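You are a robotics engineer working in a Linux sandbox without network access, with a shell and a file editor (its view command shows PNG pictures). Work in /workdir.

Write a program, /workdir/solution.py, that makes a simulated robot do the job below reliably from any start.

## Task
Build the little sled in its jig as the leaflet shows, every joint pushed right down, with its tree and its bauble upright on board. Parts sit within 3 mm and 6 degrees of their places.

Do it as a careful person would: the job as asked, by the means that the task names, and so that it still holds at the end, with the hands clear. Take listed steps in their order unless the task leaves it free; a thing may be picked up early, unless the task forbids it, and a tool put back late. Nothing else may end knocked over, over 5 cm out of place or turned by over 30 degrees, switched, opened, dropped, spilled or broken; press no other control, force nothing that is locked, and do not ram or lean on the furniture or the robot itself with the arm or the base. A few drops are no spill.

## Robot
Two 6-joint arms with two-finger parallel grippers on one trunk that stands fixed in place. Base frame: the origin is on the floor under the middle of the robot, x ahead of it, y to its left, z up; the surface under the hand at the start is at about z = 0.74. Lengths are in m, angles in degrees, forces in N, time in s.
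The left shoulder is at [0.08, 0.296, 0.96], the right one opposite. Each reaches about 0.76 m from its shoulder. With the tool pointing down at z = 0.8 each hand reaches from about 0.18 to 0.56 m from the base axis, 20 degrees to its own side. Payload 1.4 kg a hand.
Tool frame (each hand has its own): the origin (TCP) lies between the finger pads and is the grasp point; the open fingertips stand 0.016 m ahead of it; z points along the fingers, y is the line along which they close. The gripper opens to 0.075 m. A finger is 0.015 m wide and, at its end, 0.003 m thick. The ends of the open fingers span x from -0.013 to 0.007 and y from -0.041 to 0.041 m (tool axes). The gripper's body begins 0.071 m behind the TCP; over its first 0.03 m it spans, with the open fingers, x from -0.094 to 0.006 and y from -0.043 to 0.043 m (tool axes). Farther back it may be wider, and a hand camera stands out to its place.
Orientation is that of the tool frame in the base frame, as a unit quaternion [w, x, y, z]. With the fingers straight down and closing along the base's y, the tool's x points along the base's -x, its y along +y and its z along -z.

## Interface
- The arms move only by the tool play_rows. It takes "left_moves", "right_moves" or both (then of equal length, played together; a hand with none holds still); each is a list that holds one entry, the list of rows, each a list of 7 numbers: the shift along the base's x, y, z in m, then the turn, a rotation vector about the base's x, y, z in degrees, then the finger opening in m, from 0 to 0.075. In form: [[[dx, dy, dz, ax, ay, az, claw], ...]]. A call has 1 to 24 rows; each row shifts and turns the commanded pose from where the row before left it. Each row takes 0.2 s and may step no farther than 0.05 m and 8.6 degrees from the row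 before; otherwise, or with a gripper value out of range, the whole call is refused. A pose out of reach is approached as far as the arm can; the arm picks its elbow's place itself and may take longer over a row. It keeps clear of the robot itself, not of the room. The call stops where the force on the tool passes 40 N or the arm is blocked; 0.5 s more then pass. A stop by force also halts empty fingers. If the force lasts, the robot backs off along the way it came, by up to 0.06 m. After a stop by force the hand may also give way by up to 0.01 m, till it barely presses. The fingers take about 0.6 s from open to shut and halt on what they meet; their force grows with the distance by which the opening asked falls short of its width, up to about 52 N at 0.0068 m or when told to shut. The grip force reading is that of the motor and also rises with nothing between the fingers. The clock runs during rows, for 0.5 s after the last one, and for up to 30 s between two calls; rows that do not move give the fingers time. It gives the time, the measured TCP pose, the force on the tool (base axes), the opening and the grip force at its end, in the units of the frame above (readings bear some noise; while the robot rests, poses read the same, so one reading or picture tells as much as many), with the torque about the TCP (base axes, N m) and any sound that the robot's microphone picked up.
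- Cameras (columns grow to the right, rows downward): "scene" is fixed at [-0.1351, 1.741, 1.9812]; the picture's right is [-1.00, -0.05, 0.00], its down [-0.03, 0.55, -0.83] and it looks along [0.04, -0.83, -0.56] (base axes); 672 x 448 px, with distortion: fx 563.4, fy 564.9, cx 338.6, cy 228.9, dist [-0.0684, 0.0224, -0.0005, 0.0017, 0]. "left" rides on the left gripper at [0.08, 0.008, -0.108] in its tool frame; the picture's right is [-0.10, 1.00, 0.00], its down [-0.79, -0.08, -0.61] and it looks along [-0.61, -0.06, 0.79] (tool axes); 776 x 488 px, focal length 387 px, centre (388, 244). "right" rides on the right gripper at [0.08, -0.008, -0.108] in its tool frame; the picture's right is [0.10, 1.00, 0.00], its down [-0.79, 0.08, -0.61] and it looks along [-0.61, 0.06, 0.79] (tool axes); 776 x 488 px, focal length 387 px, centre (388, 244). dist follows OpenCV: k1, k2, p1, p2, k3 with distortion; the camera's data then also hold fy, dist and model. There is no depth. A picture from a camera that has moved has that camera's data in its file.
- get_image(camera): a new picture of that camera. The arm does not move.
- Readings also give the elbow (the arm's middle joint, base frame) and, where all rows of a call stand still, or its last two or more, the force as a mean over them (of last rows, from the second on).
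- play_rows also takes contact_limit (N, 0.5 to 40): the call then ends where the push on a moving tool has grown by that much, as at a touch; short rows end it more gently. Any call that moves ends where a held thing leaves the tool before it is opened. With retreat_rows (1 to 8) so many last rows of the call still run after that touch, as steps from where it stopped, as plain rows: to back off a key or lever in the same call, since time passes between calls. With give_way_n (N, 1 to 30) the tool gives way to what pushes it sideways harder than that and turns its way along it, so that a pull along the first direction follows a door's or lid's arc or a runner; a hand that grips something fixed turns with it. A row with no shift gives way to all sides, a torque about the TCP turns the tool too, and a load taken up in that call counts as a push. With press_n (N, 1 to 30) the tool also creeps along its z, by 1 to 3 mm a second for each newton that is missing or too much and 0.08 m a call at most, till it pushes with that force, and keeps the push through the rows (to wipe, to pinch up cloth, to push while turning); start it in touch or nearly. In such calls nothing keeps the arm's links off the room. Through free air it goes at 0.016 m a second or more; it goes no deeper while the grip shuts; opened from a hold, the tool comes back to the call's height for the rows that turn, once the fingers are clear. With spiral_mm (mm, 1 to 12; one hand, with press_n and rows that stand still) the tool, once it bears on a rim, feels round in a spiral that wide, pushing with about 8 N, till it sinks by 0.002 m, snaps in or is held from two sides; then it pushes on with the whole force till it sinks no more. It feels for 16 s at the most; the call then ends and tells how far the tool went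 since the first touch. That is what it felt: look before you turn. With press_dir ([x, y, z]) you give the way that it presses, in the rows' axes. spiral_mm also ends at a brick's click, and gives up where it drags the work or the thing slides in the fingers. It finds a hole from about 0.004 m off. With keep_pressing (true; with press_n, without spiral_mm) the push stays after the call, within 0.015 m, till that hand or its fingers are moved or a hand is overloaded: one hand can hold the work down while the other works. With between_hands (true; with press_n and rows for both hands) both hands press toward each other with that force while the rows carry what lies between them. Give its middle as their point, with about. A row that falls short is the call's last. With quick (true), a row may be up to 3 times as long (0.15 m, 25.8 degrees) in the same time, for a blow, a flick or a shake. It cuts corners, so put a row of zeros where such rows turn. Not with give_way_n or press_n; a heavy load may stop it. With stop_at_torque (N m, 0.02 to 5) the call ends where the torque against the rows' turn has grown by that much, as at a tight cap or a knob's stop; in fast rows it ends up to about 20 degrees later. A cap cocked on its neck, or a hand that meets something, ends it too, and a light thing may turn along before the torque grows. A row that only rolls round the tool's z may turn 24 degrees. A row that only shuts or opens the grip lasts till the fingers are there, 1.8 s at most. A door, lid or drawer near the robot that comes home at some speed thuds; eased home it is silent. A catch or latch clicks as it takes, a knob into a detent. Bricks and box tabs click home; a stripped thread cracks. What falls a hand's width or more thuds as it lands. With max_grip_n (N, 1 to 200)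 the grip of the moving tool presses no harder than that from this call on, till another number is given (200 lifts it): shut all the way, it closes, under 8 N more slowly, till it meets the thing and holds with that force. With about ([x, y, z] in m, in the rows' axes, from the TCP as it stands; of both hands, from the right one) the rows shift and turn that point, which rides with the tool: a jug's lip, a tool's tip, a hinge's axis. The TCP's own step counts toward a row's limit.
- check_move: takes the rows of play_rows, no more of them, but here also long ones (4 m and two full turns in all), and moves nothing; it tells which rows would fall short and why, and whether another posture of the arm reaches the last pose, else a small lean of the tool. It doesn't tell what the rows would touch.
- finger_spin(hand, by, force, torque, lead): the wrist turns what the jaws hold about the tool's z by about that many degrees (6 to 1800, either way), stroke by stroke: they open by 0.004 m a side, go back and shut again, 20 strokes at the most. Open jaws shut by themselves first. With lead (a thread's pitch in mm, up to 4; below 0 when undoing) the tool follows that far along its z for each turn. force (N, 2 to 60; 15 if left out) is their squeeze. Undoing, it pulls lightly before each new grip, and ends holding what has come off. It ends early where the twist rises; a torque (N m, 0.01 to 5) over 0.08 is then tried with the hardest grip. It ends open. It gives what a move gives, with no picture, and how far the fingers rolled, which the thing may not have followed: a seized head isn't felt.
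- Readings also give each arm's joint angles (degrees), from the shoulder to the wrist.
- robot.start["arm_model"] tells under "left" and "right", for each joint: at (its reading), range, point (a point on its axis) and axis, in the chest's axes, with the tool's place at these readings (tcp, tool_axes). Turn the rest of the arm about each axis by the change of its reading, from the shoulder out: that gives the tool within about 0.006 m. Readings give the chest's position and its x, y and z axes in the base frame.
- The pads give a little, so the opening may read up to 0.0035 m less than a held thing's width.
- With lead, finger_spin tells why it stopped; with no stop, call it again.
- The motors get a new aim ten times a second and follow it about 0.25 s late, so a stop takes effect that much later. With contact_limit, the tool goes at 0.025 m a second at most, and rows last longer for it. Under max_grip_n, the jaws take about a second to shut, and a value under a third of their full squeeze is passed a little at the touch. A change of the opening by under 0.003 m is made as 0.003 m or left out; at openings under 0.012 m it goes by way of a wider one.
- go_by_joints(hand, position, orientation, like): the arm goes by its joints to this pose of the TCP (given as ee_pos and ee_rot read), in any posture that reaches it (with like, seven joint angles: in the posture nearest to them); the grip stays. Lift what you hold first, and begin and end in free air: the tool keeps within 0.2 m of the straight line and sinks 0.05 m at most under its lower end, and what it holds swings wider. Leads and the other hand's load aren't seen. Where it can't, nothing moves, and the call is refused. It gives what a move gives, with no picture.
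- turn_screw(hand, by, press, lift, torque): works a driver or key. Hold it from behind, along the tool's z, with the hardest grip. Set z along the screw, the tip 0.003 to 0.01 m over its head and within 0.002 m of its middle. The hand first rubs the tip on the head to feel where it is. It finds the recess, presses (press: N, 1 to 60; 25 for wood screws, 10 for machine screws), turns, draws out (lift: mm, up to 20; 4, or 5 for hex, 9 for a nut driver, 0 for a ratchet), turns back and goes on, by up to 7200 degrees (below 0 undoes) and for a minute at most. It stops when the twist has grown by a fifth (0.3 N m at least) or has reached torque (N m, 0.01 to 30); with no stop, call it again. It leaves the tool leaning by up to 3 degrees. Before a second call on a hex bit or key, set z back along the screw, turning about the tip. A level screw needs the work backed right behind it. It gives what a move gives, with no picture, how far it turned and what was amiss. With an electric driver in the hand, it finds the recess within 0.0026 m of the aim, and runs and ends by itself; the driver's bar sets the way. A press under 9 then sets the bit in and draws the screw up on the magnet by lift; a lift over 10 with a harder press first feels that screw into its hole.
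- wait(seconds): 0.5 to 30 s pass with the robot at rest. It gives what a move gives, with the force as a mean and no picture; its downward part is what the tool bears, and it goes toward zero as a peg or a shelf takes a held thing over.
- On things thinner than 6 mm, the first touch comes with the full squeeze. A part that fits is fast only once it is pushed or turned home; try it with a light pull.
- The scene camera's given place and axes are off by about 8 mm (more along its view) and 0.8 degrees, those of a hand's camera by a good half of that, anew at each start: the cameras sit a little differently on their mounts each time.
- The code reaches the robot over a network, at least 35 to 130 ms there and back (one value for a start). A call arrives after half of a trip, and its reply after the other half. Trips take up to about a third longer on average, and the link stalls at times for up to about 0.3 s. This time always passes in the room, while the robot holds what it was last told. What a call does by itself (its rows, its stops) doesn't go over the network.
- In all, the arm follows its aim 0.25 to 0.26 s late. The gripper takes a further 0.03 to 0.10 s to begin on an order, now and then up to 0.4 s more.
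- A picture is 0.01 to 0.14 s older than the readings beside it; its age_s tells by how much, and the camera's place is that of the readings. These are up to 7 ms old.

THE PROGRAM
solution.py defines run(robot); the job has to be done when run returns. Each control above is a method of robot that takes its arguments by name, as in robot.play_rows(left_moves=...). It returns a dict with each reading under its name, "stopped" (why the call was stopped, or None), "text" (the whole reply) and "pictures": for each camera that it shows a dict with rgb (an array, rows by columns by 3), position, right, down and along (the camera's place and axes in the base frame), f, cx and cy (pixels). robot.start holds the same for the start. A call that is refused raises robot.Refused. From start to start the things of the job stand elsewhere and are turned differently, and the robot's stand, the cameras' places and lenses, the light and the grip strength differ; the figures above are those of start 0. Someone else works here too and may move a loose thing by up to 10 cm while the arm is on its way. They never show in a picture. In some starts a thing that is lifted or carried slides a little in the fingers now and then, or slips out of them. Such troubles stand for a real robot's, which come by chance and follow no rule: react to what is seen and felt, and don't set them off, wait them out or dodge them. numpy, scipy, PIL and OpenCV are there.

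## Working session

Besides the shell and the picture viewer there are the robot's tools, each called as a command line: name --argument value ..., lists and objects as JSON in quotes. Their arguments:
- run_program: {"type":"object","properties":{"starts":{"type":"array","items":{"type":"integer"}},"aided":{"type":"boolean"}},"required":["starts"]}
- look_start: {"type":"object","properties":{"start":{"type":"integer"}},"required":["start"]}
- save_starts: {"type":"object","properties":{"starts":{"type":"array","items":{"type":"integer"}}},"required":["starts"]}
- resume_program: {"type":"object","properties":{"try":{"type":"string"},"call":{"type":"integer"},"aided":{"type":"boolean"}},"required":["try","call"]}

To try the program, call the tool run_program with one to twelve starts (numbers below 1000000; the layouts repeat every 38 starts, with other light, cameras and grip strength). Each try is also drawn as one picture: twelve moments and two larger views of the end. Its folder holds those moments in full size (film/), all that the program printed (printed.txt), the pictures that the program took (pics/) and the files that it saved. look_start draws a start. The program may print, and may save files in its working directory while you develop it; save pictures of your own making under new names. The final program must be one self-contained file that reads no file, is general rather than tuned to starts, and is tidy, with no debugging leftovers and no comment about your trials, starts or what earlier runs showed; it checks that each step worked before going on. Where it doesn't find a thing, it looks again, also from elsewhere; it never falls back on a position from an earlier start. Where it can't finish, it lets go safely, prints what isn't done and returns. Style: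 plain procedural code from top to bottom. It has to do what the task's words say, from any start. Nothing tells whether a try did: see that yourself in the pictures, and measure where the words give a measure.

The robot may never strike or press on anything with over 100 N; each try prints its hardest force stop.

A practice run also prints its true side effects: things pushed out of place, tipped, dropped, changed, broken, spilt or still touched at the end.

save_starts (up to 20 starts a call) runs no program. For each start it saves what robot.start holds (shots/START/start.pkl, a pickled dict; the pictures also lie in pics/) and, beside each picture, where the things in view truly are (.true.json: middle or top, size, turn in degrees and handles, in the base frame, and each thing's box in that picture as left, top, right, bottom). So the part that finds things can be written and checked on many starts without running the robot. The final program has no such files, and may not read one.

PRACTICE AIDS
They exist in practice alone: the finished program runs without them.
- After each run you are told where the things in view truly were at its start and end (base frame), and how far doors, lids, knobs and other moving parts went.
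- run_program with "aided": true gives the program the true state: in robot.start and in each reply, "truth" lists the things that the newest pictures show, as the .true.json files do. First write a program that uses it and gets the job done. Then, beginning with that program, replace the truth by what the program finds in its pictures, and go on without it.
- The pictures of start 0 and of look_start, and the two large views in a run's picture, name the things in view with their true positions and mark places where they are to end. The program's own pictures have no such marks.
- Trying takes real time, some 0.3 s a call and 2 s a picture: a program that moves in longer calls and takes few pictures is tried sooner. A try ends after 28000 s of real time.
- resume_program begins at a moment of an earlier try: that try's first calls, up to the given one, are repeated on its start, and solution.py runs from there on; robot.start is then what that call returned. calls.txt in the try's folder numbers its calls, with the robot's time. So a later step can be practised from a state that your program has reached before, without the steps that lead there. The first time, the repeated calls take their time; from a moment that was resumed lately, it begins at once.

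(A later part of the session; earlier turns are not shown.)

```bash
cd /workdir; cat src/p8_hands.py
```

```text
# ---------------------------------------------------------------- watching the work

STILL, LOOSE, IN_HAND = spread(0.7, 0.4, 0.3, 0.2), spread(5, 4, 1, 1.5), np.array([2 * MM, 0.4 * MM, 2 * MM, 1, 3, 1])
ON_SLED, IN_SLOT = spread(1.3, 0.8, 0.8), np.array([1.2 * MM, 0.3 * MM, 0.6 * MM, 2.5, 0.5, 0.2])


def reseat(name):
    """A built part is sought from its drawn place, slid along as last seen; a runner may lean in its slot."""
    thing, drawn = THINGS[name], drawn_place(name)
    aside = 3 * (thing["kind"] != "runner")
    thing["T"] = shifted(drawn, (gap(drawn, thing["T"])[:3] / MM).clip((-6, -aside, 0), (1, aside, 0)) * MM)
    thing["sd"] = ON_SLED if aside else IN_SLOT


def observe(hands, point, doubts={}, stages=NEAR, strained=None, reach=0.13):
    """Takes new pictures and fits the things around a point; those in doubts may be off by so much.
    A strained arm bends unseen by its motors, so its pose is taken from the pictures and nothing is learnt."""
    views = [look(hand) for hand in hands]
    for view in views:
        view["prior"] = view["prior"] + np.diag(spread(1.5, 0.4) ** 2) * (view["hand"] == strained)
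    names = [name for name, thing in THINGS.items() if name != "leaflet" and
             (name in doubts or distance_to(thing["shape"], place_of(name), point[None], reach + 0.05)[0] < reach)]
    for name in names:
        THINGS[name]["sd"] = doubts.get(name, FIXED if name == "jig" else STILL)
        if name in STATE["built"] and name not in doubts:
            reseat(name)
    result = fit(views, names, stages) if names else {}
    count = sum(n for name, (_, n) in result.items() if not THINGS[name]["hand"])
    if sum(share * n for name, (share, n) in result.items() if not THINGS[name]["hand"]) > 0.55 * count > 15:
        for view in views:
            if view["hand"] == strained:
                ARMS[strained]["T"] = view["T"]
            else:
                learn(view)
    STATE["latest"] = views
    return {name: share * count / (count + 3) for name, (share, count) in result.items()}


def set_fingers(hand, claw):
    """Opens or shuts empty fingers, after rising off whatever stands between or beside them."""
    T = ARMS[hand]["T"]
    sweep = np.concatenate([gripper_balls(width) for width in np.linspace(ARMS[hand]["width"], claw, 6)])
    if clearance(moved_balls(T, sweep)) < 8 * MM:
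        glide(hand, lifted(hand, T, way_out(T), 0.035))
    play(hand, [], claw=claw, rest=1)


def watch(hand, point, poses):
    """Puts the other hand where it sees a point across this hand's line of sight, out of the way of its poses."""
    other = other_than(hand)
    busy = np.concatenate([arm_balls(hand, posture_for(hand, T)) for T in poses])
    busy[:, 3] += 0.015 + 0.035 * (ARMS[hand]["holds"] is None or THINGS[ARMS[hand]["holds"]]["kind"] in STRADDLING)
    natural = heading(point - apply(STATE["base"], SHOULDERS[other]))
    bearing = natural + 0.6 * ((heading(poses[0][:, 1]) - natural + 90) % 180 - 90)
    camera = ARMS[other]["T"] @ ARMS[other]["camera"]
    seen = apply(inv(camera), point)
    if 0.2 < seen[2] < 0.42 and abs(seen[0]) < 0.45 * seen[2] and -0.5 < seen[1] / seen[2] < -0.12 \
            and abs(heading(point - camera[:3, 3]) - bearing) < 22 and ball_gap(arm_balls(other), busy) > ARM_GAP:
        return HANDS
    for T in islice(viewpoints(other, point, bearing, 33, busy), 3):
        if travel(other, T, False):
            return HANDS
    if ball_gap(arm_balls(other), busy) < ARM_GAP:
        travel(other, parking_pose(other), False)
    return (hand,)


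def look_down(point, sides):
    """Views of the table around a point, from above and from so many degrees to the side."""
    views = []
    for side in sides:
        for hand in sorted(HANDS, key=lambda h: norm(apply(STATE["base"], SHOULDERS[h]) - point)):
            other, bearing = other_than(hand), heading(point - apply(STATE["base"], SHOULDERS[hand])) + side
            parked = arm_balls(other, posture_for(other, parking_pose(other)))
            set_fingers(hand, CLAW_ROOM)
            if any(travel(hand, T) for T in islice(viewpoints(hand, point, bearing, 70 - abs(side) / 2, parked), 2)):
                observe([hand], point, {}, WIDE, reach=0.25)
                views.append(study(STATE["latest"][0]))
                break
    return views


def search(name, kind, point):
    """Looks for a part around a point, then all over the table; in the end a fair guess has to do.
    Returns whether it was found."""
    THINGS.pop(name, None)
    tour = [apply(STATE["base"], (x, y, TABLE)) for y, x in product((0.35, 0.05, -0.25, -0.52), (0.33, 0.58))]
    views, guess = [], best_of()
    for points, sides, reach in (([point], (-25, 30), 0.16), ([point], (-55,), 0.16), (tour, (0,), 2)):
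        views += [view for there in points for view in look_down(there, sides)]
        spots = table_spots(views + STATE["views"], 0.005, 0.2 if reach < 1 else 0.08)
        spots = spots[norm(spots - point * (1, 1, 0)) < reach]
        for look_for in (guess_on_table, guess_askew)[:1 + (len(sides) == 1)]:
            guess = best_of(guess, look_for(name, kind, views, spots)) if views and guess[0] < 1 else guess
        if guess[0] > 1:
            break
    return enter(name, kind, guess, FAIR)


# ---------------------------------------------------------------- taking and setting down

SQUEEZE = {"tree": 32, "bauble": 12}
MATCH = {"runner": 0.6, "bearer": 0.58, "wide slat": 0.75, "narrow slat": 0.72, "backrest": 0.68, "tow bar": 0.52,
         "tree": 0.38, "bauble": 0.3}


def lifted(hand, T, way, height):
    """T moved along a way by so much, or by as much as the arm can reach."""
    poses = np.array([shifted(T, way * h) for h in np.linspace(height, 0, 12)])
    return poses[np.argmax(rough_joints(hand, poses)[1] > 2)]


def holding(hand):
    """Whether something is between the fingers. Fingers that don't squeeze get time to shut."""
    arm = ARMS[hand]
    if arm["width"] > 0.5 * arm["pinch"] and arm["squeeze"] < 2:
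        take_readings(STATE["robot"].wait(seconds=1))
    return arm["width"] > 0.5 * arm["pinch"]


def take_hold(hand, name):
    """Enters that the fingers have shut on a thing, which centres it between them."""
    arm, thing, pinch = ARMS[hand], THINGS[name], ARMS[hand]["grasp"]
    miss = twist_of(inv(arm["T"]) @ thing["T"] @ pinch)
    thing.update(hand=hand, in_hand=twist(miss * (1, 0, 1, 0, 1, 0)) @ inv(pinch))
    arm["holds"] = name


def let_go(hand):
    """Takes the load off the arm, opens the fingers and draws them out."""
    arm = ARMS[hand]
    relax(hand)
    if arm["holds"]:
        THINGS[arm["holds"]].update(T=place_of(arm["holds"]), hand=None)
    arm["holds"] = None
    play(hand, [], claw=arm["width"] + CLAW_ROOM, rest=4, max_grip_n=200)
    rise(hand, way_out(arm["T"]))


def grasp(name, move, match):
    """Shuts the fingers on a thing as planned, if its edges match so well there. Returns what went wrong, if anything."""
    hand, thing = move["hand"], THINGS[name]
    arm, thing["T"] = ARMS[hand], move["from"]
    arm.update(grasp=move["grasp"], pinch=move["width"])
    pinch = move["lean"] @ move["grasp"]
    set_fingers(hand, move["width"] + CLAW_ROOM + 2 * abs(move["lean"][0, 2]) * bounds_of(thing["shape"])[1][2])
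    scoop = max(-clearance(moved_balls(thing["T"] @ pinch, gripper_balls(arm["claw"])), ()), 0)
    grip = lambda out: lifted(hand, shifted(thing["T"] @ pinch, UP * scoop), way_out(thing["T"] @ pinch), out)
    if not travel(hand, grip(HOVER)):
        return "no way"
    for doubt, stages, outs in ((LOOSE, WIDE, [0.02]), (LOOSE / 2, WIDE[1:], [0.02, 0.009, 0]), (LOOSE / 3, NEAR, [0])):
        share = observe([hand], thing["T"][:3, 3], {name: doubt}, stages)[name]
        note("pick", name, "%.2f" % share, mm(gap(move["from"], thing["T"])), mm(gap(grip(0), arm["T"])))
        if doubt is LOOSE and (share < match or not alike(thing["kind"], thing["T"], move["from"], 0.012)):
            return "moved"
        if any(settle(hand, grip(out), (1.8 if out else 1.1) * MM) for out in outs):
            break
    if miss_of(hand, grip(0)) > 4 * MM:
        let_go(hand)
        return "blocked"
    if scoop:
        bear(hand, arm["T"], arm["T"][:3, 3], [-2.5 * UP])
        play(hand, [], claw=0, rest=7, max_grip_n=7)
    play(hand, [], claw=0, rest=7, max_grip_n=SQUEEZE.get(thing["kind"], 200))
    note("width", arm["width"], arm["squeeze"], mm(gap(grip(0), arm["T"])))
    if not -max(6 * MM, 0.3 * move["width"]) < arm["width"] - move["width"] < 3 * MM:
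        let_go(hand)
        return "missed"
    thing["T"] = thing["T"] @ move["lean"]
    take_hold(hand, name)
    return None


def rise(hand, way):
    """Draws the hand out along a way, or else as its reach allows."""
    start = ARMS[hand]["T"]
    nudge(hand, lifted(hand, start, way, 0.007))
    glide(hand, lifted(hand, start, way, HOVER), stride=0.012)
    if ARMS[hand]["T"][2, 3] - start[2, 3] < 0.015:
        play(hand, [joint_frames(hand, raised(hand, start, HOVER))[-1]], stride=0.012)


def lift(hand):
    """Raises what the hand holds straight up. Returns what went wrong, if anything."""
    rise(hand, UP)
    return None if holding(hand) else "dropped"


def find_roll(name):
    """Finds by its square ends how far the held bar has rolled between the fingers."""
    thing, unrolled = THINGS[name], THINGS[name]["in_hand"]
    thing["sd"], views = IN_HAND * (1, 3, 1, 15, 1, 1), [dict(view) for view in STATE["latest"]]
    for _ in range(4):
        fit(views, [name], FINE)
    thing["in_hand"] = unrolled @ pose(R=turn(y=twist_of(inv(unrolled) @ thing["in_hand"])[4]))


def measure_in_hand(hands, name, point):
    """Finds how the held part sits in the fingers, even if it has slid. Returns whether it was made out."""
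    thing, enough = THINGS[name], MATCH[THINGS[name]["kind"]]
    guess = thing["in_hand"]
    best = observe(hands, point, {name: IN_HAND}, WIDE)[name], thing["in_hand"]
    angles = (0,) if name == "bauble" else (0, -12, 12, -26, 26)
    for angle, x, z in product(angles, (0, -8, 8), (0, 8)) if best[0] < enough else ():
        thing["in_hand"] = at(x, 0, z) @ pose(R=turn(y=angle)) @ guess
        share, count = fit([dict(view) for view in STATE["latest"]], [name], WIDE)[name]
        best = max(best, (share * count / (count + 3), thing["in_hand"]), key=lambda found: found[0])
    thing["in_hand"] = best[1]
    if name == "bauble":
        find_cap(STATE["latest"], 6)
    if name == "tow bar":
        find_roll(name)
    note("held", name, "%.2f" % best[0], mm(twist_of(thing["in_hand"] @ inv(guess))))
    return best[0] > enough - 0.1


def touch_down(hand, grip, lowest):
    """Lowers the grip toward its goal in small steps, till something holds it up or it is at the lowest height."""
    heights = [np.inf] * 3
    for _ in range(20):
        heights.append(ARMS[hand]["T"][2, 3] - grip[2, 3])
        if heights[-1] < lowest + MM or heights[-4] - heights[-1] < 1.5 * MM \
                or nudge(hand, shifted(grip, UP * max(heights[-1] - 2.5 * MM, lowest))):
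            break
    note("down", mm(gap(grip, ARMS[hand]["T"])), len(heights) - 4)


def bear(hand, grip, point, loads, rock=np.zeros(3)):
    """Bears on a point with one load (N) after the other, while the grip stays as high over its goal as
    it is and rocks once about that point (by a rotation vector)."""
    offset, aims = UP * (ARMS[hand]["T"][2, 3] - grip[2, 3]), []
    for load, (x, y) in zip(loads, arc(0, 0, 1, 45, 360, len(loads) - 1) + [(0, 0)]):
        T = pose(point + offset, turn(*(rock * y + UP * 0.7 * norm(rock) * x))) @ pose(-point) @ grip
        aims.append(loaded_aim(hand, T, load, point + offset))
    return play(hand, aims, rest=1, stride=0.022)


# How a part goes in: the point that stands for its joints, the height (mm) at which they may first touch and
# that under which they have found their way, the force with which it feels for that, how it is rocked
# meanwhile, the most force that takes it home and what share of that may go sideways.
FITS = {"runner": (X * 30, 8, 5.5, 4, 0.6 * Y, 7, 0.1), "bearer": (UP * 10, 20, 18.5, 3, 1.0 * X, 26, 0.85),
        "backrest": (UP * 10, 20, 18.5, 3, 1.0 * X, 26, 0.45), "wide slat": (UP * 0, 10, 8.3, 3, 1.0 * Y, 26, 0.5),
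        "narrow slat": (UP * 0, 10, 8.3, 3, 1.0 * Y, 22, 0.4), "tow bar": (UP * 0, 15, 11, 2, 1.2 * X, 18, 0.4),
        "tree": (UP * 0, 10, 8.8, 4, 1.5 * Y, 20, 0.2)}
HOME, NOTCHED, STRADDLING, RAKE = 0.7, 8.6, ("bearer", "backrest"), {"tow bar": 0.65}


def joint_of(kind, T):
    return apply(T, FITS[kind][0] * MM)


def joint_offset(hands, name, place, tag=(), pushing=None):
    """Measures how far (mm) the joints of a part that is held, or else only pushed, stand from their place."""
    thing = THINGS[name]
    doubt = spread(1.5, 2.5) if pushing else IN_HAND / 3
    result = observe(hands, joint_of(thing["kind"], place), {name: doubt}, WIDE[1:] if pushing else NEAR, pushing or thing["hand"])
    joint = (joint_of(thing["kind"], place_of(name)) - joint_of(thing["kind"], place)) / MM
    note("  ", *tag, joint, mm(gap(place, place_of(name)))[3:], *[mm(gap(drawn_place(n), THINGS[n]["T"]))[[0, 2, 3] if THINGS[n]["kind"] == "runner" else [0, 1, 2]] for n in STATE["built"]][-3:], "%.2f" % result[name], "ADRIFT" * ARMS[pushing or thing["hand"]]["adrift"], *([(apply(ARMS[pushing]["T"], (0.004, 0, 0.016)) - apply(thing["T"], UP * 0.08)) / MM] if pushing else []))
    return joint


def feel_in(hand, hands, name, goal):
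    """Stirs and rocks the held part under a light push till it drops into its joints. Returns whether it did."""
    thing = THINGS[name]
    found, feel, rock = FITS[thing["kind"]][2:5]
    side, force, last = np.zeros(2), 1.5, None
    for tries in range(14):
        joint = joint_offset(hands, name, goal, ("feel", np.r_[side, force]))
        if joint[2] < found or not holding(hand):
            break
        if tries:
            side = (side - (0.06 + 0.03 * force) * (2 * joint[:2] - last[:2])).clip(-1 - 0.25 * force, 1 + 0.25 * force)
            force = min(1.1 * force + 1, feel)
        stir, last = min(0.25 + 0.15 * tries, 1.5), joint
        loads = [np.r_[side + stir * np.array([y, x]), -force] for x, y in arc(0, 0, 1, 45, 360, 8) + [(0, 0)]]
        if bear(hand, goal @ inv(thing["in_hand"]), joint_of(thing["kind"], goal), loads, rock):
            break
    return joint[2] < found


def still_to_go(kind, place, y, height):
    """For a part that is y (mm) off its place: whether it can still slide across the runners, how far it stands
    beside where it should, and how far its joints have yet to go. While it can slide it is to follow the runners'
    lean; after that, what they lean is what its joints lack."""
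    if kind in STRADDLING and height > NOTCHED:
        return True, y - (apply(drift_of(kind, place), place[:3, 3]) - place[:3, 3])[1] / MM, height + abs(y)
    return False, y, height + abs(y) * (kind in STRADDLING)


def drive_home(hand, hands, name, place, ahead, short):
    """Pushes the held part down its joints till it is so much (mm) short of home, and so much ahead of its
    place while that is still free. A snug joint makes the sled lean and then binds, so a side force rights the
    sled as the push grows; the push on the tow bar is raked, or the sled would tip. Returns whether it got there."""
    thing, force, along, across, stalls, last, finished = THINGS[name], 2.0, 0, 0, 0, np.inf, short > 0
    kind, shove, loads = thing["kind"], 1, [np.zeros(3)]
    (most, sideways), point = FITS[kind][5:], joint_of(kind, place)
    for _ in range(40):
        x, y, height = joint_offset(hands, name, place, ("drive", loads[-1], len(loads)))
        sliding, y, left = still_to_go(kind, place, y - 0.03 * loads[-1][1], height)
        stalls, last = (0 if last - left > 0.9 else stalls + 1), left
        home = height < short + HOME and (short > 0 or abs(y) < (0.9 if kind in STRADDLING else 1.3))
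        if home and finished or force == most and stalls > 4 or not holding(hand):
            break
        if home:
            force, across, finished = min(1.3 * force + 3, most), across * force / min(1.3 * force + 3, most), True
        elif stalls and force < most:
            force, stalls = min(1.14 * force + 1.2, most), 1
        wish = (-ahead - x) / max(height - 10, 4) if height > 9 else 0.05 - 0.1 * x
        along = RAKE[kind] * min(force / 5, 1) if kind in RAKE else 0.35 * along + 0.65 * np.clip(wish, -0.3, 0.4)
        if sliding:
            across = np.clip(-y / max(height - 11, 3), -0.7, 0.7) * (1 if abs(y) > 1.1 else 0.4)
        else:
            limit = min(max(sideways, 0.7 * (kind in STRADDLING and height < 2)), 20 / force)
            across = np.clip(across - (0.1 if across * y < -0.3 or abs(y) < 1.5 else 0.2) * y, -limit, limit)
        loads = [force * np.array([along, across, -1])]
        if sliding and stalls and height < 10.8:
            shove = -np.sign(y) if abs(y) > 1.6 else -shove
            loads = [np.array([0, shove * min(0.7 * force, 12), -0.5 * force])] * 2 + [loads[0] * (1, 0.3, 1)]
        if bear(hand, place @ inv(thing["in_hand"]), point, loads):
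            break
    return left < short + 2.5 * HOME


def poke_home(name, place):
    """Rights the backrest and presses it home with shut fingertips on its arch, where a leaning hand gets though
    it can't pinch; on a leaning sled they press from the side that it leans to. Returns whether it got home."""
    thing, tip, others = THINGS[name], np.array([4, 0, 16]) * MM, [n for n in THINGS if n != name]
    thing["T"] = nearest_twin("backrest", thing["T"], place)
    _, y, height, roll = gap(place, thing["T"])[:4] / (MM, MM, MM, 1)
    aside = np.clip(16 * (y + 0.7 * roll), -25, 25) * (height < NOTCHED)
    spot = np.array([0, aside, 49.6 + 30.4 * np.sqrt(1 - (aside / 55) ** 2)]) * MM
    leans, yaws = np.array(list(product(range(0, 56, 5), range(-45, 46, 15)))).T
    hands_at = np.array([pose(R=turn(z=yaw) @ turn(y=-lean) @ DOWNWARD) @ pose(-tip) for lean, yaw in zip(leans, yaws)])
    ends = [pose(apply(T, spot)) @ hands_at for T in (thing["T"], shifted(place, UP * 0.01))]
    room = np.min([clearance(moved_balls(grips, gripper_balls(0)), others) for grips in ends], 0)
    costs = np.array([sum(posture_costs(hand, grips) for grips in ends) + (leans / 25) ** 2 + 99 * (room < 0.012) for hand in HANDS])
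    h, k = np.unravel_index(costs.argmin(), costs.shape)
    hand, over = HANDS[h], lambda height: pose(apply(thing["T"], spot) + UP * height) @ hands_at[k]
    set_fingers(hand, 0)
    note(name, "poke", hand, leans[k], float(costs.min()), float(aside))
    if costs.min() > 50 or not travel(hand, over(0.03)):
        return False
    hands, arm = watch(hand, joint_of("backrest", place), [over(0), over(HOVER)]), ARMS[hand]
    for _ in range(3):
        observe(hands, joint_of("backrest", place), {name: spread(1.5, 2)}, WIDE[1:])
        settle(hand, over(2 * MM + 2.5 * wander(hand, over(0))))
    touch_down(hand, over(0), -2 * MM)
    side, force, stalls, last, finished = np.zeros(2), 2.5, 0, np.inf, False
    for _ in range(45):
        x, y, height = joint_offset(hands, name, place, ("poke", np.r_[side, force]), hand)
        top, touch = apply(thing["T"], spot), apply(arm["T"], tip)
        _, y, left = still_to_go("backrest", place, y, height)
        miss = np.array([(apply(place, spot) - top)[0] / MM, -y])
        stalls, last = (0 if last - left > 0.9 else stalls + 1), left
        home = height < HOME and abs(miss[0]) < 3 and abs(y) < 1
        if home and finished or force == 26 and stalls > 4 or norm((touch - top) * (1, 0.5, 1)) > 7 * MM:
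            break
        if home:
            force, finished = min(1.3 * force + 3, 26), True
        elif stalls > (0 if abs(miss[0]) < 4 or force < 7 else 4) and force < 26:
            force, stalls = min(1.14 * force + 1.2, 26), 1
        limit = force * np.array([np.clip(0.1 * abs(miss[0]), 0.3, 0.7), 0.3])
        side = (0.8 * side + (0.06 + 0.012 * force) * miss.clip(-7, 7) * (1, 2)).clip(-limit, limit)
        point = touch + np.r_[miss.clip(-3, 3), 0] * MM
        if bear(hand, pose(point) @ hands_at[k], point, [np.r_[side, 0] - force * np.array([0, aside / 70, 1])]):
            break
    relax(hand)
    rise(hand, UP)
    observe(hands, joint_of("backrest", place), {name: spread(1.5, 2)}, WIDE[1:])
    return home


def seat(hand, hands, name, place):
    """Drives the held part home and lets go. A backrest that has to be held aslant goes in half way,
    and is then pressed home from above."""
    kind = THINGS[name]["kind"]
    aslant = kind == "backrest" and place[2, 2] < 0.999
    home = drive_home(hand, hands, name, place, 1.4 * (kind == "bearer" and len(STATE["built"]) == 2), 10 * aslant)
    keep(name + " in")
    leave(hand, hands, name)
    for _ in range(3 * (kind == "backrest" and (aslant or not home))):
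        if poke_home(name, dict(STEPS)[kind]):
            break


def leave(hand, hands, name):
    seen = place_of(name)
    let_go(hand)
    THINGS[name]["T"] = seen
    observe(hands, apply(seen, middle_of(THINGS[name]["kind"])), {name: spread(2, 3)}, WIDE[1:])


def has_room(hand, T):
    """Whether the arm reaches T, and the fingers fit in there."""
    balls = moved_balls(T, gripper_balls(ARMS[hand]["width"]))
    return rough_joints(hand, T)[1] > -1 and clearance(balls) > -2 * MM


def put(name, move, goal_now):
    """Carries the held thing over its place, measures it there and sets it in. Returns what went wrong, if anything."""
    hand, thing = move["hand"], THINGS[name]
    jointed = move["final"] and thing["kind"] in FITS
    entry = (FITS[thing["kind"]][1] if jointed else 2) * MM
    grip = lambda height: lifted(hand, goal_now() @ inv(thing["in_hand"]), UP, height)
    if not travel(hand, grip(entry + 0.025)):
        return "no way"
    point = apply(goal_now(), middle_of(thing["kind"]))
    hands = watch(hand, point, [grip(0), grip(HOVER)])
    if not holding(hand):
        return "dropped"
    if not (measure_in_hand(hands, name, point) and has_room(hand, grip(0))) and move["final"]:
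        return "badly held"
    entry += MM + 2 * wander(hand, grip(0))
    for i in range(4):
        settle(hand, grip(entry))
        share = observe(hands, point, {name: IN_HAND / (2 + i)})[name]
        miss = gap(shifted(goal_now(), UP * entry), place_of(name))
        note("over", name, "%.2f" % share, "miss", mm(miss))
        if not holding(hand):
            return "dropped"
        if norm(miss[:2]) < (0.7 + 0.2 * i) * MM * (1 if move["final"] else 4):
            break
    keep(name + " over")
    touch_down(hand, grip(0), (FITS[thing["kind"]][2] - 1.5 if jointed else 0 if name == "bauble" else -2) * MM)
    if not jointed:
        leave(hand, hands, name)
    elif feel_in(hand, hands, name, goal_now()):
        seat(hand, hands, name, move["to"])
    else:
        relax(hand)
        return lift(hand) or "not in"
    return None


def set_aside(hand, name, origin):
    """Lays the held part on a free stretch of the table, or else back where it came from."""
    thing = THINGS[name]
    poses = np.array([T for rest, cost in resting_places(name) if cost < 3 for T in twins(thing["kind"], rest)]).reshape(-1, 4, 4)
    grips = poses @ inv(thing["in_hand"])
    worth = np.minimum(rough_joints(hand, grips)[1], 12) / 12 - grips[:, 2, 2]
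    roomy = (poses[k] for k in np.argsort(-worth)[:60] if has_room(hand, grips[k]))
    for T in [*islice(roomy, 3), origin]:
        if holding(hand) and not put(name, {"hand": hand, "final": False}, lambda: T):
            break
```

```bash
cd /workdir; cat src/p9_job.py; cat build.py; cat dev/aid.py; cat exp/e8.py
```

```text
# ---------------------------------------------------------------- the job

STEPS = [("runner", at(0, -GAUGE, 8)), ("runner", at(0, GAUGE, 8)), ("bearer", at(POST, 0, 38)), ("bearer", at(-POST, 0, 38)),
         ("wide slat", at(0, 0, 60)), ("narrow slat", at(0, -PEG, 60)), ("narrow slat", at(0, PEG, 60)),
         ("backrest", at(BACK_POST, 0, 38)), ("tow bar", at(FORK, 0, 64)), ("tree", at(TREE_HOLE, 0, 56)),
         ("bauble", at(BAUBLE_HOLE, 0, 86))]
CARRIED_BY = {"bearer": ("runner", Y * GAUGE), "backrest": ("runner", Y * GAUGE), "tow bar": ("runner", Y * GAUGE),
              "wide slat": ("bearer", X * POST), "narrow slat": ("bearer", X * POST),
              "tree": ("wide slat", X * 10), "bauble": ("wide slat", X * 10)}


def drift_of(kind, place):
    """How the joints for a part stand off their drawn places, as a level move of the world."""
    if kind not in CARRIED_BY:
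        return at(-2.5)
    carrier, half = CARRIED_BY[kind]
    joints, moved = place[:3, 3] + UP * 0.01 + np.array([half, -half]) * MM, []
    for joint in joints:
        name = min((n for n in STATE["built"] if THINGS[n]["kind"] == carrier), key=lambda n: norm(STATE["built"][n][:3, 3] - joint))
        drawn = nearest_twin(carrier, STATE["built"][name], THINGS[name]["T"])
        moved.append(apply(THINGS[name]["T"] @ inv(drawn), joint))
    R = turn(z=np.clip(heading(moved[0] - moved[1]) - heading(half), -0.7, 0.7))
    return pose((np.mean(moved, 0) - R @ joints.mean(0)) * (1, 1, 0) - X * 2.3 * MM * (kind == "bearer" and len(STATE["built"]) == 2), R)


def drawn_place(name):
    return nearest_twin(THINGS[name]["kind"], STATE["built"][name], THINGS[name]["T"])


def shun(kind, move, dislike):
    """Adds a cost to the grasps that are like one that failed."""
    grasps, failed = grasps_of(kind)[0], twins(kind, at()) @ move["grasp"]
    like = ((grasps[:, :3, 2] @ failed[:, :3, 2].T > 0.97) & (grasps[:, :3, 1] @ failed[:, :3, 1].T > 0.9)
            & (cdist(grasps[:, :3, 3], failed[:, :3, 3]) < 0.015)).any(1)
    dislike.reshape(2, -1)[HANDS.index(move["hand"])] += 5 * like


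def goals_for(kind, place):
    return [(place, 0)] + [(place @ pose(R=turn(y=a)), 3.5 - 0.35 * a) for a in (-5, -10, -15, -20) if kind == "backrest"]


def make_way(name):
    """Moves a loose part that keeps the fingers from this one. Returns whether there was one to move."""
    loose = [n for n in THINGS if THINGS[n]["kind"] in PARTS and n != name and n not in STATE["built"]]
    loose.sort(key=lambda n: norm(THINGS[n]["T"][:3, 3] - THINGS[name]["T"][:3, 3]))
    return any(grasp_cost(name, n) < grasp_cost(name) - 1 and move_aside(n) for n in loose[:3])


def move_aside(name):
    return bring(name, THINGS[name]["kind"], dict(STEPS)[THINGS[name]["kind"]], aside=True)


def bring(name, kind, place, aside=False):
    """Brings a part into its place, or only aside, whatever happens to it on the way. Returns whether it got there."""
    dislike, match = np.zeros(2 * len(grasps_of(kind)[0])), MATCH[kind]
    if name not in THINGS:
        search(name, kind, place[:3, 3])
    for _ in range(9):
        if kind == "bauble" and name in THINGS and search(name, kind, THINGS[name]["T"][:3, 3]):
            note("cap", mm(twist_of(THINGS[name]["T"])))
            if THINGS[name]["T"][2, 2] > np.cos(np.radians(5)) and THINGS[name]["T"][2, 3] < 0.05:
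                THINGS[name]["T"] = pose(THINGS[name]["T"][:3, 3])
        move = name in THINGS and plan_move(name, goals_for(kind, place), dislike, False if aside else None)
        note(name, "plan", move and (move["hand"], move["final"], "%.1f" % move["cost"], "%.0f" % (move["width"] / MM)), move and mm(twist_of(move["to"] @ move["grasp"] @ pose(R=DOWNWARD))))
        if not move and name in THINGS and not aside and make_way(name):
            continue
        if not move:
            return False
        hand, goal_now = move["hand"], lambda: (drift_of(kind, place) if move["final"] else at()) @ move["to"]
        trouble = grasp(name, move, match) or lift(hand) or put(name, move, goal_now)
        if trouble == "not in":
            note("TROUBLE", trouble)
            trouble = put(name, move, goal_now)
        if not trouble and (aside or move["final"]):
            STATE["built"].update({} if aside else {name: place})
            return True
        if trouble: note("TROUBLE", trouble)
        if trouble and ARMS[hand]["holds"] and holding(hand):
            shun(kind, move, dislike)
            set_aside(hand, name, move["from"])
        if ARMS[hand]["holds"] and holding(hand):
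            return False
        if ARMS[hand]["holds"] or trouble in ("moved", "missed"):
            last = place_of(name) if ARMS[hand]["holds"] else move["from"]
            ARMS[hand]["holds"] = None
            if search(name, kind, apply(last, middle_of(kind))):
                match -= 0.1 * alike(kind, THINGS[name]["T"], move["from"], 3 * MM)
            note("SEARCH", name in THINGS and mm(gap(last, THINGS[name]["T"])))
        if trouble in ("no way", "blocked", "missed"):
            shun(kind, move, dislike)
    return False


def inspect():
    """Measures the sled. Returns the built parts that are not seen in their places, and those that don't sit right."""
    shares, gone, amiss = observe(HANDS, UP * 0.05, {}, WIDE[1:]), [], []
    if "bauble" in STATE["built"]:
        find_cap(STATE["latest"], 30)
        shares["bauble"] = colour_score(SHAPES["bauble"], THINGS["bauble"]["T"][None], STATE["latest"], 100)[0]
    for name in STATE["built"]:
        kind, T, drawn = THINGS[name]["kind"], THINGS[name]["T"], drawn_place(name)
        offset, half = gap(drawn, T), CARRIED_BY.get(kind, (None, X * 80))[1]
        height = offset[2] / MM + abs(turn(*offset[3:]) @ half)[2] * (kind != "bauble")
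        astray = norm(apply(T, middle_of(kind)) - apply(drawn, middle_of(kind))) / MM * (kind != "bauble")
        slant = np.degrees(np.arccos(min(T[:3, 2] @ drawn[:3, 2], 1))) * (kind != "tow bar")
        if kind == "bearer" and "wide slat" in STATE["built"]:
            continue
        if shares[name] < MATCH[kind] - 0.15:
            gone.append(name)
        elif height > 2.1 or astray > 2.4 or slant > (3.7 if kind == "bauble" else 4.5):
            amiss.append(name)
    note("sled", *["%s%s(%s|%.1f)" % (n[0], n[-1], " ".join("%.1f" % x for x in mm(gap(drawn_place(n), THINGS[n]["T"]))), shares[n]) for n in STATE["built"]])
    note_truth()
    if gone or amiss: note("FAULT", gone, amiss)
    return gone, amiss


def look_over_sled():
    """Puts the hands where they see the sled from either side."""
    for hand, side in zip(HANDS, (-35, 35)):
        other, middle = other_than(hand), UP * 0.05
        busy = arm_balls(other, posture_for(other, parking_pose(other)) if hand == HANDS[0] else None)
        bearing = heading(middle - apply(STATE["base"], SHOULDERS[hand])) + side / 2
        set_fingers(hand, CLAW_ROOM)
        any(travel(hand, T, hand == HANDS[0]) for T in islice(viewpoints(hand, middle, bearing, 42, busy), 3))


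def press_again(name):
    """Takes hold of a built part where it is and drives it home."""
    place = STATE["built"].pop(name)
    move = not (name == "backrest" and poke_home(name, place)) and plan_move(name, [(place, 0)], 0, True)
    note(name, "again", move and (move["hand"], "%.1f" % move["cost"]))
    if move and not grasp(name, move, 0):
        grip = ARMS[move["hand"]]["T"]
        seat(move["hand"], watch(move["hand"], place[:3, 3], [grip, shifted(grip, UP * HOVER)]), name, move["to"])
    STATE["built"][name] = place


def came_off(name):
    """Looks for a built part that is not seen in its place. Returns whether it lies somewhere else."""
    drawn, thing, place = drawn_place(name), THINGS.pop(name), STATE["built"].pop(name)
    kind, views = thing["kind"], [study(view) for view in STATE["latest"]]
    if not enter(name, kind, guess_among(name, kind, views, drawn[None], 4 * MM, 1, spread(3, 3, 4, 5), spread(3, 3))):
        search(name, kind, place[:3, 3])
    away = not alike(kind, THINGS.setdefault(name, thing)["T"], drawn, 0.015)
    STATE["built"].update({} if away else {name: place})
    return away


def mend(closely):
    """Checks the sled and puts right what is wrong with it. Returns the parts that stay wrong."""
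    if not closely and not any(inspect()):
        return []
    for tries_left in range(2 + 2 * closely, -1, -1):
        look_over_sled()
        gone, amiss = inspect()
        keep("sled %d %d" % (len(STATE["built"]), tries_left))
        if not gone + amiss or not tries_left:
            return gone + amiss
        kinds = {THINGS[name]["kind"]: name for name in STATE["built"]}
        carriers = [CARRIED_BY[kind][0] for kind in kinds if kind in CARRIED_BY]
        name = (gone + amiss)[0]
        kind, place = THINGS[name]["kind"], STATE["built"][name]
        if name in gone and kind not in carriers and came_off(name) or kind == "bauble":
            STATE["built"].pop(name, None)
            if not bring(name, kind, place):
                return [name]
        elif kind in carriers and kind != "wide slat":
            press_again(kinds.get("wide slat", kinds["bearer"]))
        else:
            press_again(name)


def hemmed_in():
    """The parts that the growing sled would put out of reach."""
    steps = [(name, place) for name, (_, place) in zip((n for kind in PARTS for n in names_of(kind)), STEPS) if name in THINGS]
    before, names = {name: (THINGS[name]["T"], grasp_cost(name)) for name, _ in steps}, []
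    for name, place in steps:
        names += [name] * bool(grasp_cost(name) > before[name][1] + MOVE_COST)
        THINGS[name]["T"] = place
    for name, (T, _) in before.items():
        THINGS[name]["T"] = T
    return names


def build():
    """Goes through the leaflet's steps. Returns what is left undone."""
    for name in hemmed_in() if not STATE["built"] else ():
        move_aside(name)
    for number, (kind, place) in enumerate(STEPS):
        if number < len(STATE["built"]): continue
        left = [name for name in names_of(kind) if name not in STATE["built"]]
        left.sort(key=lambda name: norm(THINGS[name]["T"][:3, 3] - place[:3, 3]) if name in THINGS else np.inf)
        if not bring(left[0], kind, place):
            return [f"{kind} not fitted" for kind, _ in STEPS[number:]]
        keep(left[0] + " end")
        wrong = mend(number == len(STEPS) - 1)
        if len(STATE["built"]) <= number:
            return [f"{name} came off" for name in wrong] + [f"{kind} not fitted" for kind, _ in STEPS[number + 1:]]
    return [f"{name} does not sit right" for name in wrong]


def clear_hands():
    for hand in HANDS:
        if ARMS[hand]["holds"]:
            glide(hand, shifted(ARMS[hand]["T"], -UP * 0.25), contact_limit=8)
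            let_go(hand)
    for hand in HANDS:
        travel(hand, parking_pose(hand))


def run(robot):
    set_up(robot)
    try:
        undone = build() if survey() else ["the jig was not found, so nothing is built"]
    except robot.Refused as refusal:
        undone = [f"a move was refused ({refusal})"] + [f"{kind} not fitted" for kind, _ in STEPS[len(STATE["built"]):]]
    clear_hands()
    print("Not done: " + "; ".join(undone) if undone else "The sled is built.")
import sys,glob
parts=sorted(glob.glob('/workdir/src/p*.py'))
s=''.join(open(p).read() if i==0 else '\n'+open(p).read() for i,p in enumerate(parts))
for extra in sys.argv[1:]: s+='\n'+open(extra).read()
open('/workdir/solution.py','w').write(s)
compile(s,'solution.py','exec'); print(len(s.splitlines()),'lines')

import dis,builtins,types
code=compile(s,'solution.py','exec'); used=set(); made=set(dir(builtins))
def walk(c,top):
    for i in dis.get_instructions(c):
        if i.opname in('LOAD_GLOBAL','LOAD_NAME'): used.add(i.argval)
        if i.opname in('STORE_NAME','STORE_GLOBAL'): made.add(i.argval)
    for k in c.co_consts:
        if isinstance(k,types.CodeType): walk(k,False)
walk(code,True)
print('undefined:',sorted(used-made)); print('unused:',sorted(made-used-set(dir(builtins))) if len(sys.argv)==1 else '')

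# ================= development aids (not in the final program)
import pickle, time
LOG = []
np.set_printoptions(suppress=True, linewidth=170)
def mm(v): v=np.array(v,float); return np.r_[v[:3]*1000, v[3:]].round(2)
class Rec:
    def __init__(s, r): s.r = r; s.start = r.start; s.Refused = r.Refused; s.n = 0; s.truth = {}; LOG.append(dict(call='start', r={k: v for k, v in r.start.items() if k != 'pictures'}))
    def __getattr__(s, name):
        f = getattr(s.r, name)
        def g(**kw):
            r = f(**kw); s.n += 1
            LOG.append(dict(call=name, kw=kw, n=s.n, r={k: v for k, v in r.items() if k != 'pictures'}))
            if 'truth' in r: s.last_truth = r['truth']
            return r
        return g
def dump(): pickle.dump(LOG, open('log.pkl', 'wb')); open('notes.txt', 'w').write('\n'.join(NOTES) + '\n')
NOTES = []
def note(*a):
    f = lambda x: '[' + ' '.join('%.1f' % v for v in x) + ']' if isinstance(x, np.ndarray) else '%.3g' % x if isinstance(x, float) else str(x)
    NOTES.append('%d ' % getattr(STATE.get('robot'), 'n', 0) + ' '.join(map(f, a)))
KIND = {'sled runner': ('runner', (-12.9, 0, 33.6)), 'cross bearer': ('bearer', (0, 0, 16)), 'backrest': ('backrest', (0, 0, 40)), 'narrow slat': ('narrow slat', (0, 0, 3)),
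        'wide slat': ('wide slat', (0, 0, 3)), 'tow bar': ('tow bar', (0, 0, 0)), 'small bauble': ('bauble', (0, 0, 9.5)), 'mini yarn tree': ('tree', (0, 0, 37.5)), 'slotted rack': ('rack', (0, 0, 5.5))}
def truth_poses(truth):
    out = []
    for t in (truth['things'] if isinstance(truth, dict) else truth):
        if t['name'] in KIND:
            kind, c = KIND[t['name']]
            out.append((kind, pose(t['centre'], turn(z=t['yaw'] + 90)) @ at(*-np.array(c, float)), t))
    return out
def aided_world(robot):
    P = truth_poses(robot.start['truth'])
    back = [T for k, T, t in P if k == 'backrest'][0]
    J = back @ at(-52.9, -261, -4)
    STATE['base'] = inv(J)
    take_readings(robot.start)
    add_thing('jig', 'jig', np.eye(4), spread(0, 0))
    count = {}
    for k, T, t in P:
        count[k] = count.get(k, 0) + 1
        name = k + (' %d' % count[k] if k in ('runner', 'bearer', 'narrow slat') else '')
        add_thing(name, k, STATE['base'] @ T, spread(3, 1, 0.5, 0.5))
def overlay(view, name=None, names=None, crop=None, zoom=1):
    im = np.ascontiguousarray(np.clip(view['rgb'][..., ::-1] * 1.25, 0, 255).astype('u1'))
    im = cv2.resize(im, None, fx=zoom, fy=zoom, interpolation=cv2.INTER_CUBIC)
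    C = inv(camera_of(view))
    scene = {n: (t['shape'], C @ place_of(n)) for n, t in THINGS.items()}
    for n in (names or scene):
        P, _, _ = visible_edges(view, *scene[n], [scene[m] for m in scene if m != n])
        for u, v in (pixels(view, P) + .5) * zoom: im[int(v), int(u)] = (0, 255, 0) if not THINGS[n]['hand'] else (255, 255, 0)
    P, _, _ = visible_edges(view, finger_shape(view['width']), inv(ARMS[view['hand']]['camera']), masked=False)
    for u, v in (pixels(view, P) + .5) * zoom: im[int(v), int(u)] = (0, 255, 255)
    if crop: im = im[crop[1] * zoom:crop[3] * zoom, crop[0] * zoom:crop[2] * zoom]
    im = im[::-1, ::-1]
    if name: cv2.imwrite(name, im)
    return im
DOWN = np.diag([-1.0, 1, -1])
def tool(x, y, z, yaw=0, pitch=0, roll=0): return pose(np.array([x, y, z]) * MM, turn(z=yaw) @ turn(y=-pitch) @ turn(x=roll) @ DOWN)
def snap():
    LOG.append(dict(call='snap', arms={h: dict(a) for h, a in ARMS.items()}, base=STATE['base'], things={n: {k: v for k, v in t.items() if k != 'shape'} for n, t in THINGS.items()}, state={'built': dict(STATE.get('built', {}))}))
_look = look
def look(hand):
    snap(); v = _look(hand); LOG.append(dict(call='view', view={k: x for k, x in v.items() if k not in ('smooth', 'plain', 'free', 'rgb')}, jpg=cv2.imencode('.jpg', v['rgb'], [cv2.IMWRITE_JPEG_QUALITY, 96])[1])); return v
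def view_pose(h, target, az, el, dist, off=19):
    d = turn(z=az) @ turn(y=el) @ np.array([1., 0, 0])
    R = turn(z=az) @ turn(y=-(90 - el + off - 37.6)) @ DOWN
    return pose(np.array(target) * MM - d * dist * MM - R @ ARMS[h]['camera'][:3, 3], R)
def run_dir(run):
    import glob
    return sorted(glob.glob('/workdir/runs/' + ('%03d_*' % run if isinstance(run, int) else '%03d_start%d' % run)))[0]
def resume(robot, run, index=-1):
    import glob
    L = pickle.load(open(run_dir(run) + '/log.pkl', 'rb'))
    if index > 0: L = L[:[i for i, e in enumerate(L) if e.get('n') == index + 1][0]]; index = -1
    s = [e for e in L if e['call'] == 'snap'][index]
    SHAPES.update(make_shapes()); STATE.update(robot=robot, base=s['base']); STATE.update(s.get('state', {}))
    ARMS.update({h: dict(a) for h, a in s['arms'].items()})
    for n, t in s['things'].items(): THINGS[n] = {**t, 'shape': SHAPES[t['kind']]}
    for e in L[max(i for i, e in enumerate(L) if e is s):]:
        for h in HANDS:
            for row in e.get('kw', {}).get(h + '_moves', [[]])[0]:
                A = ARMS[h]['aim']; ARMS[h]['aim'] = pose(A[:3, 3] + row[:3], turn(*row[3:6]) @ A[:3, :3]); ARMS[h]['claw'] = row[6]
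    take_readings(robot.wait(seconds=0.5))
def run(robot):
    robot = Rec(robot)
    try: go(robot)
    finally: snap(); dump()

def keep(tag):
    snap()
    cv2.imwrite(tag.replace(' ', '_') + '.jpg', np.hstack([overlay(v) for v in STATE['latest']]))

def frame_state(hands, point, name, tag):
    arm = ARMS[THINGS[name]['hand'] or 'left']
    keepb = (arm['bias'].copy(), arm['covariance'].copy(), arm['T'].copy())
    arm['covariance'] = arm['covariance'] + np.diag(np.r_[[0.001 ** 2] * 3, np.zeros(24)])
    d = {n: spread(1.5, 2) for n in STATE['built']}
    if THINGS[name]['hand']: d[name] = IN_HAND / 2
    observe(hands, point, d, WIDE[1:])
    out = []
    for n in sorted(set(STATE['built']) | {name}):
        T = place_of(n); k = THINGS[n]['kind']
        P = STATE['built'].get(n, STATE.get('place'))
        e = mm(gap(nearest_twin(k, P, T), T)).round(1); out.append('%s%s(%s)' % (n[0], n[-1], ' '.join('%.1f' % x for x in e[:6])))
    print('    ', tag, ' '.join(out))
    arm['bias'], arm['covariance'], arm['T'] = keepb

def resume_any(robot, options):
    """options: (run, start, global call). Picks the one whose last readings match."""
    r = robot.wait(seconds=0.5); best = None
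    for run, start, n in options:
        L = pickle.load(open(run_dir((run, start)) + '/log.pkl', 'rb'))
        cut = [i for i, e in enumerate(L) if e.get('n') == n][0]
        while cut + 1 < len(L) and L[cut + 1]['call'] in ('view',): cut += 1
        nxt = [e for e in L[cut + 1:] if e['call'] == 'snap']
        L = L[:cut + 1]
        last = [e for e in L if 'left_ee_pos' in e.get('r', {})][-1]['r']
        d = sum(norm(np.subtract(last[h + '_ee_pos'], r[h + '_ee_pos'])) for h in HANDS)
        if best is None or d < best[0]: best = (d, L, n, (run, start), nxt)
    d, L, n, key, nxt = best
    s = [e for e in L if e['call'] == 'snap'][-1]
    SHAPES.update(make_shapes()); STATE.update(robot=robot, base=s['base']); STATE.update(s.get('state', {}))
    ARMS.update({h: dict(a) for h, a in s['arms'].items()})
    for name, t in s['things'].items(): THINGS[name] = {**t, 'shape': SHAPES[t['kind']]}
    for e in L[max(i for i, e in enumerate(L) if e is s):]:
        for h in HANDS:
            for row in e.get('kw', {}).get(h + '_moves', [[]])[0]:
                A = ARMS[h]['aim']; ARMS[h]['aim'] = pose(A[:3, 3] + row[:3], turn(*row[3:6]) @ A[:3, :3]); ARMS[h]['claw'] = row[6]
    take_readings(r); robot.n = n + 1
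    root = L[0].get('root', key); LOG[0]['root'] = root
    STATE['views'] = old_views(root); STATE['covered'] = covered_ground(STATE['views'])
    print('resumed', key, n, 'miss %.4f' % d)
def old_views(run, count=14):
    import glob
    L = pickle.load(open(run_dir(run) + '/log.pkl', 'rb')); out = []
    for e in [e for e in L if e['call'] == 'view'][:count]:
        v = dict(e['view']); v['rgb'] = cv2.imdecode(e['jpg'], 1); v.update(softened(v['rgb'])); mask_fingers(v); out.append(expect(v))
    return out
def note_truth():
    t = getattr(STATE.get('robot'), '__dict__', {}).get('last_truth')
    if not t: return
    out = []
    for kind, T, x in truth_poses(t):
        J = inv(STATE['base']); B = STATE['base'] if abs(heading(J[:, 0])) > 3 else pose(-(np.round((J[:3, 3] - (0.02, 0.03, 0)) / 0.05) * 0.05 + (0.02, 0.03, 0)))
        c = apply(B, x['centre']); c[2] = x['centre'][2] - TABLE
        for k, place in STEPS:
            d = (c - apply(place, np.array(KIND[x['name']][1]) * MM)) / MM
            if k == kind and norm(d) < 25: out.append('%s(%.1f %.1f %.1f|%s)' % (kind[0] + kind[-1], *d, x.get('tilt')))
    note('true', *out)
def go(robot):
    set_up(robot); STATE['built'] = {}; t0 = time.time()
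    survey(); note('survey', round(time.time() - t0), 'jig', mm(twist_of(inv(STATE['base'])))[[0,1,5]], 'missing', [n for k in list(PARTS)+['leaflet','rack','slat rest','ornament rack'] for n in names_of(k) if n not in THINGS])
    left = build(); clear_hands()
    note('FIN', left, round(time.time() - t0))
```

```bash
cd /workdir; cat dev/v.py | head -30; sed -n 836,900p runs/055_start171/calls.txt | cut -c1-200; python3 dev/v.py 055:171 843 851 857 863 869 881 889 896
```

```text
"""v.py RUN:START call call ... [-z zoom] : overlays of the pictures taken at these calls (state after the fit)"""
exec(open('/workdir/dev/load.py').read())
run=tuple(map(int,sys.argv[1].split(':'))); L=load(run); ims=[]
idx=[j for j,e in enumerate(L) if e['call']=='view']
for a in sys.argv[2:]:
    n=int(a.rstrip('r')); i=min(range(len(idx)),key=lambda i:abs(L[idx[i]-1]['n']-n))
    v=restore(L,i); im=overlay(v) if not a.endswith('r') else np.ascontiguousarray(np.clip(v['rgb'][::-1,::-1,::-1]*1.25,0,255).astype('u1'))
    im=np.ascontiguousarray(im); cv2.putText(im,'%d %s'%(L[idx[i]-1]['n'],v['hand']),(5,20),0,0.7,(255,0,255),2); ims.append(im)
while len(ims)%2: ims.append(ims[0]*0)
cv2.imwrite('/tmp/v.jpg',np.vstack([np.hstack(ims[i:i+2]) for i in range(0,len(ims),2)]))
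836 949.8 s play_rows
837 950.8 s play_rows
838 951.8 s play_rows
839 951.9 s get_image
840 952.1 s get_image
841 955.1 s play_rows
842 955.2 s get_image
843 955.4 s get_image
844 955.9 s get_image
845 956.0 s get_image
846 957.4 s play_rows
847 957.5 s get_image
848 957.7 s get_image
849 959.1 s play_rows
850 959.2 s get_image
851 959.4 s get_image
852 960.8 s play_rows
853 960.9 s get_image
854 961.1 s get_image
855 962.5 s play_rows
856 962.6 s get_image
857 962.8 s get_image
858 964.5 s play_rows
859 964.6 s get_image
860 964.8 s get_image
861 966.4 s play_rows
862 966.5 s get_image
863 966.6 s get_image
864 968.1 s play_rows
865 968.2 s get_image
866 968.3 s get_image
867 969.8 s play_rows
868 969.9 s get_image
869 970.0 s get_image
870 971.5 s play_rows
871 971.6 s get_image
872 971.7 s get_image
873 973.4 s play_rows
874 973.5 s get_image
875 973.6 s get_image
876 975.2 s play_rows
877 975.4 s get_image
878 975.5 s get_image
879 977.1 s play_rows
880 977.2 s get_image
881 977.4 s get_image
882 982.7 s play_rows
883 984.1 s play_rows
884 985.1 s play_rows
885 986.8 s play_rows
886 986.9 s get_image
887 987.0 s get_image
888 987.8 s get_image
889 987.9 s get_image
890 989.2 s play_rows
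891 994.7 s play_rows
892 996.6 s play_rows
893 997.6 s play_rows
894 1001.9 s play_rows
895 1002.0 s get_image
896 1002.1 s get_image
897 1005.3 s play_rows
898 1009.6 s play_rows
899 1013.3 s play_rows
900 1013.4 s get_image
```

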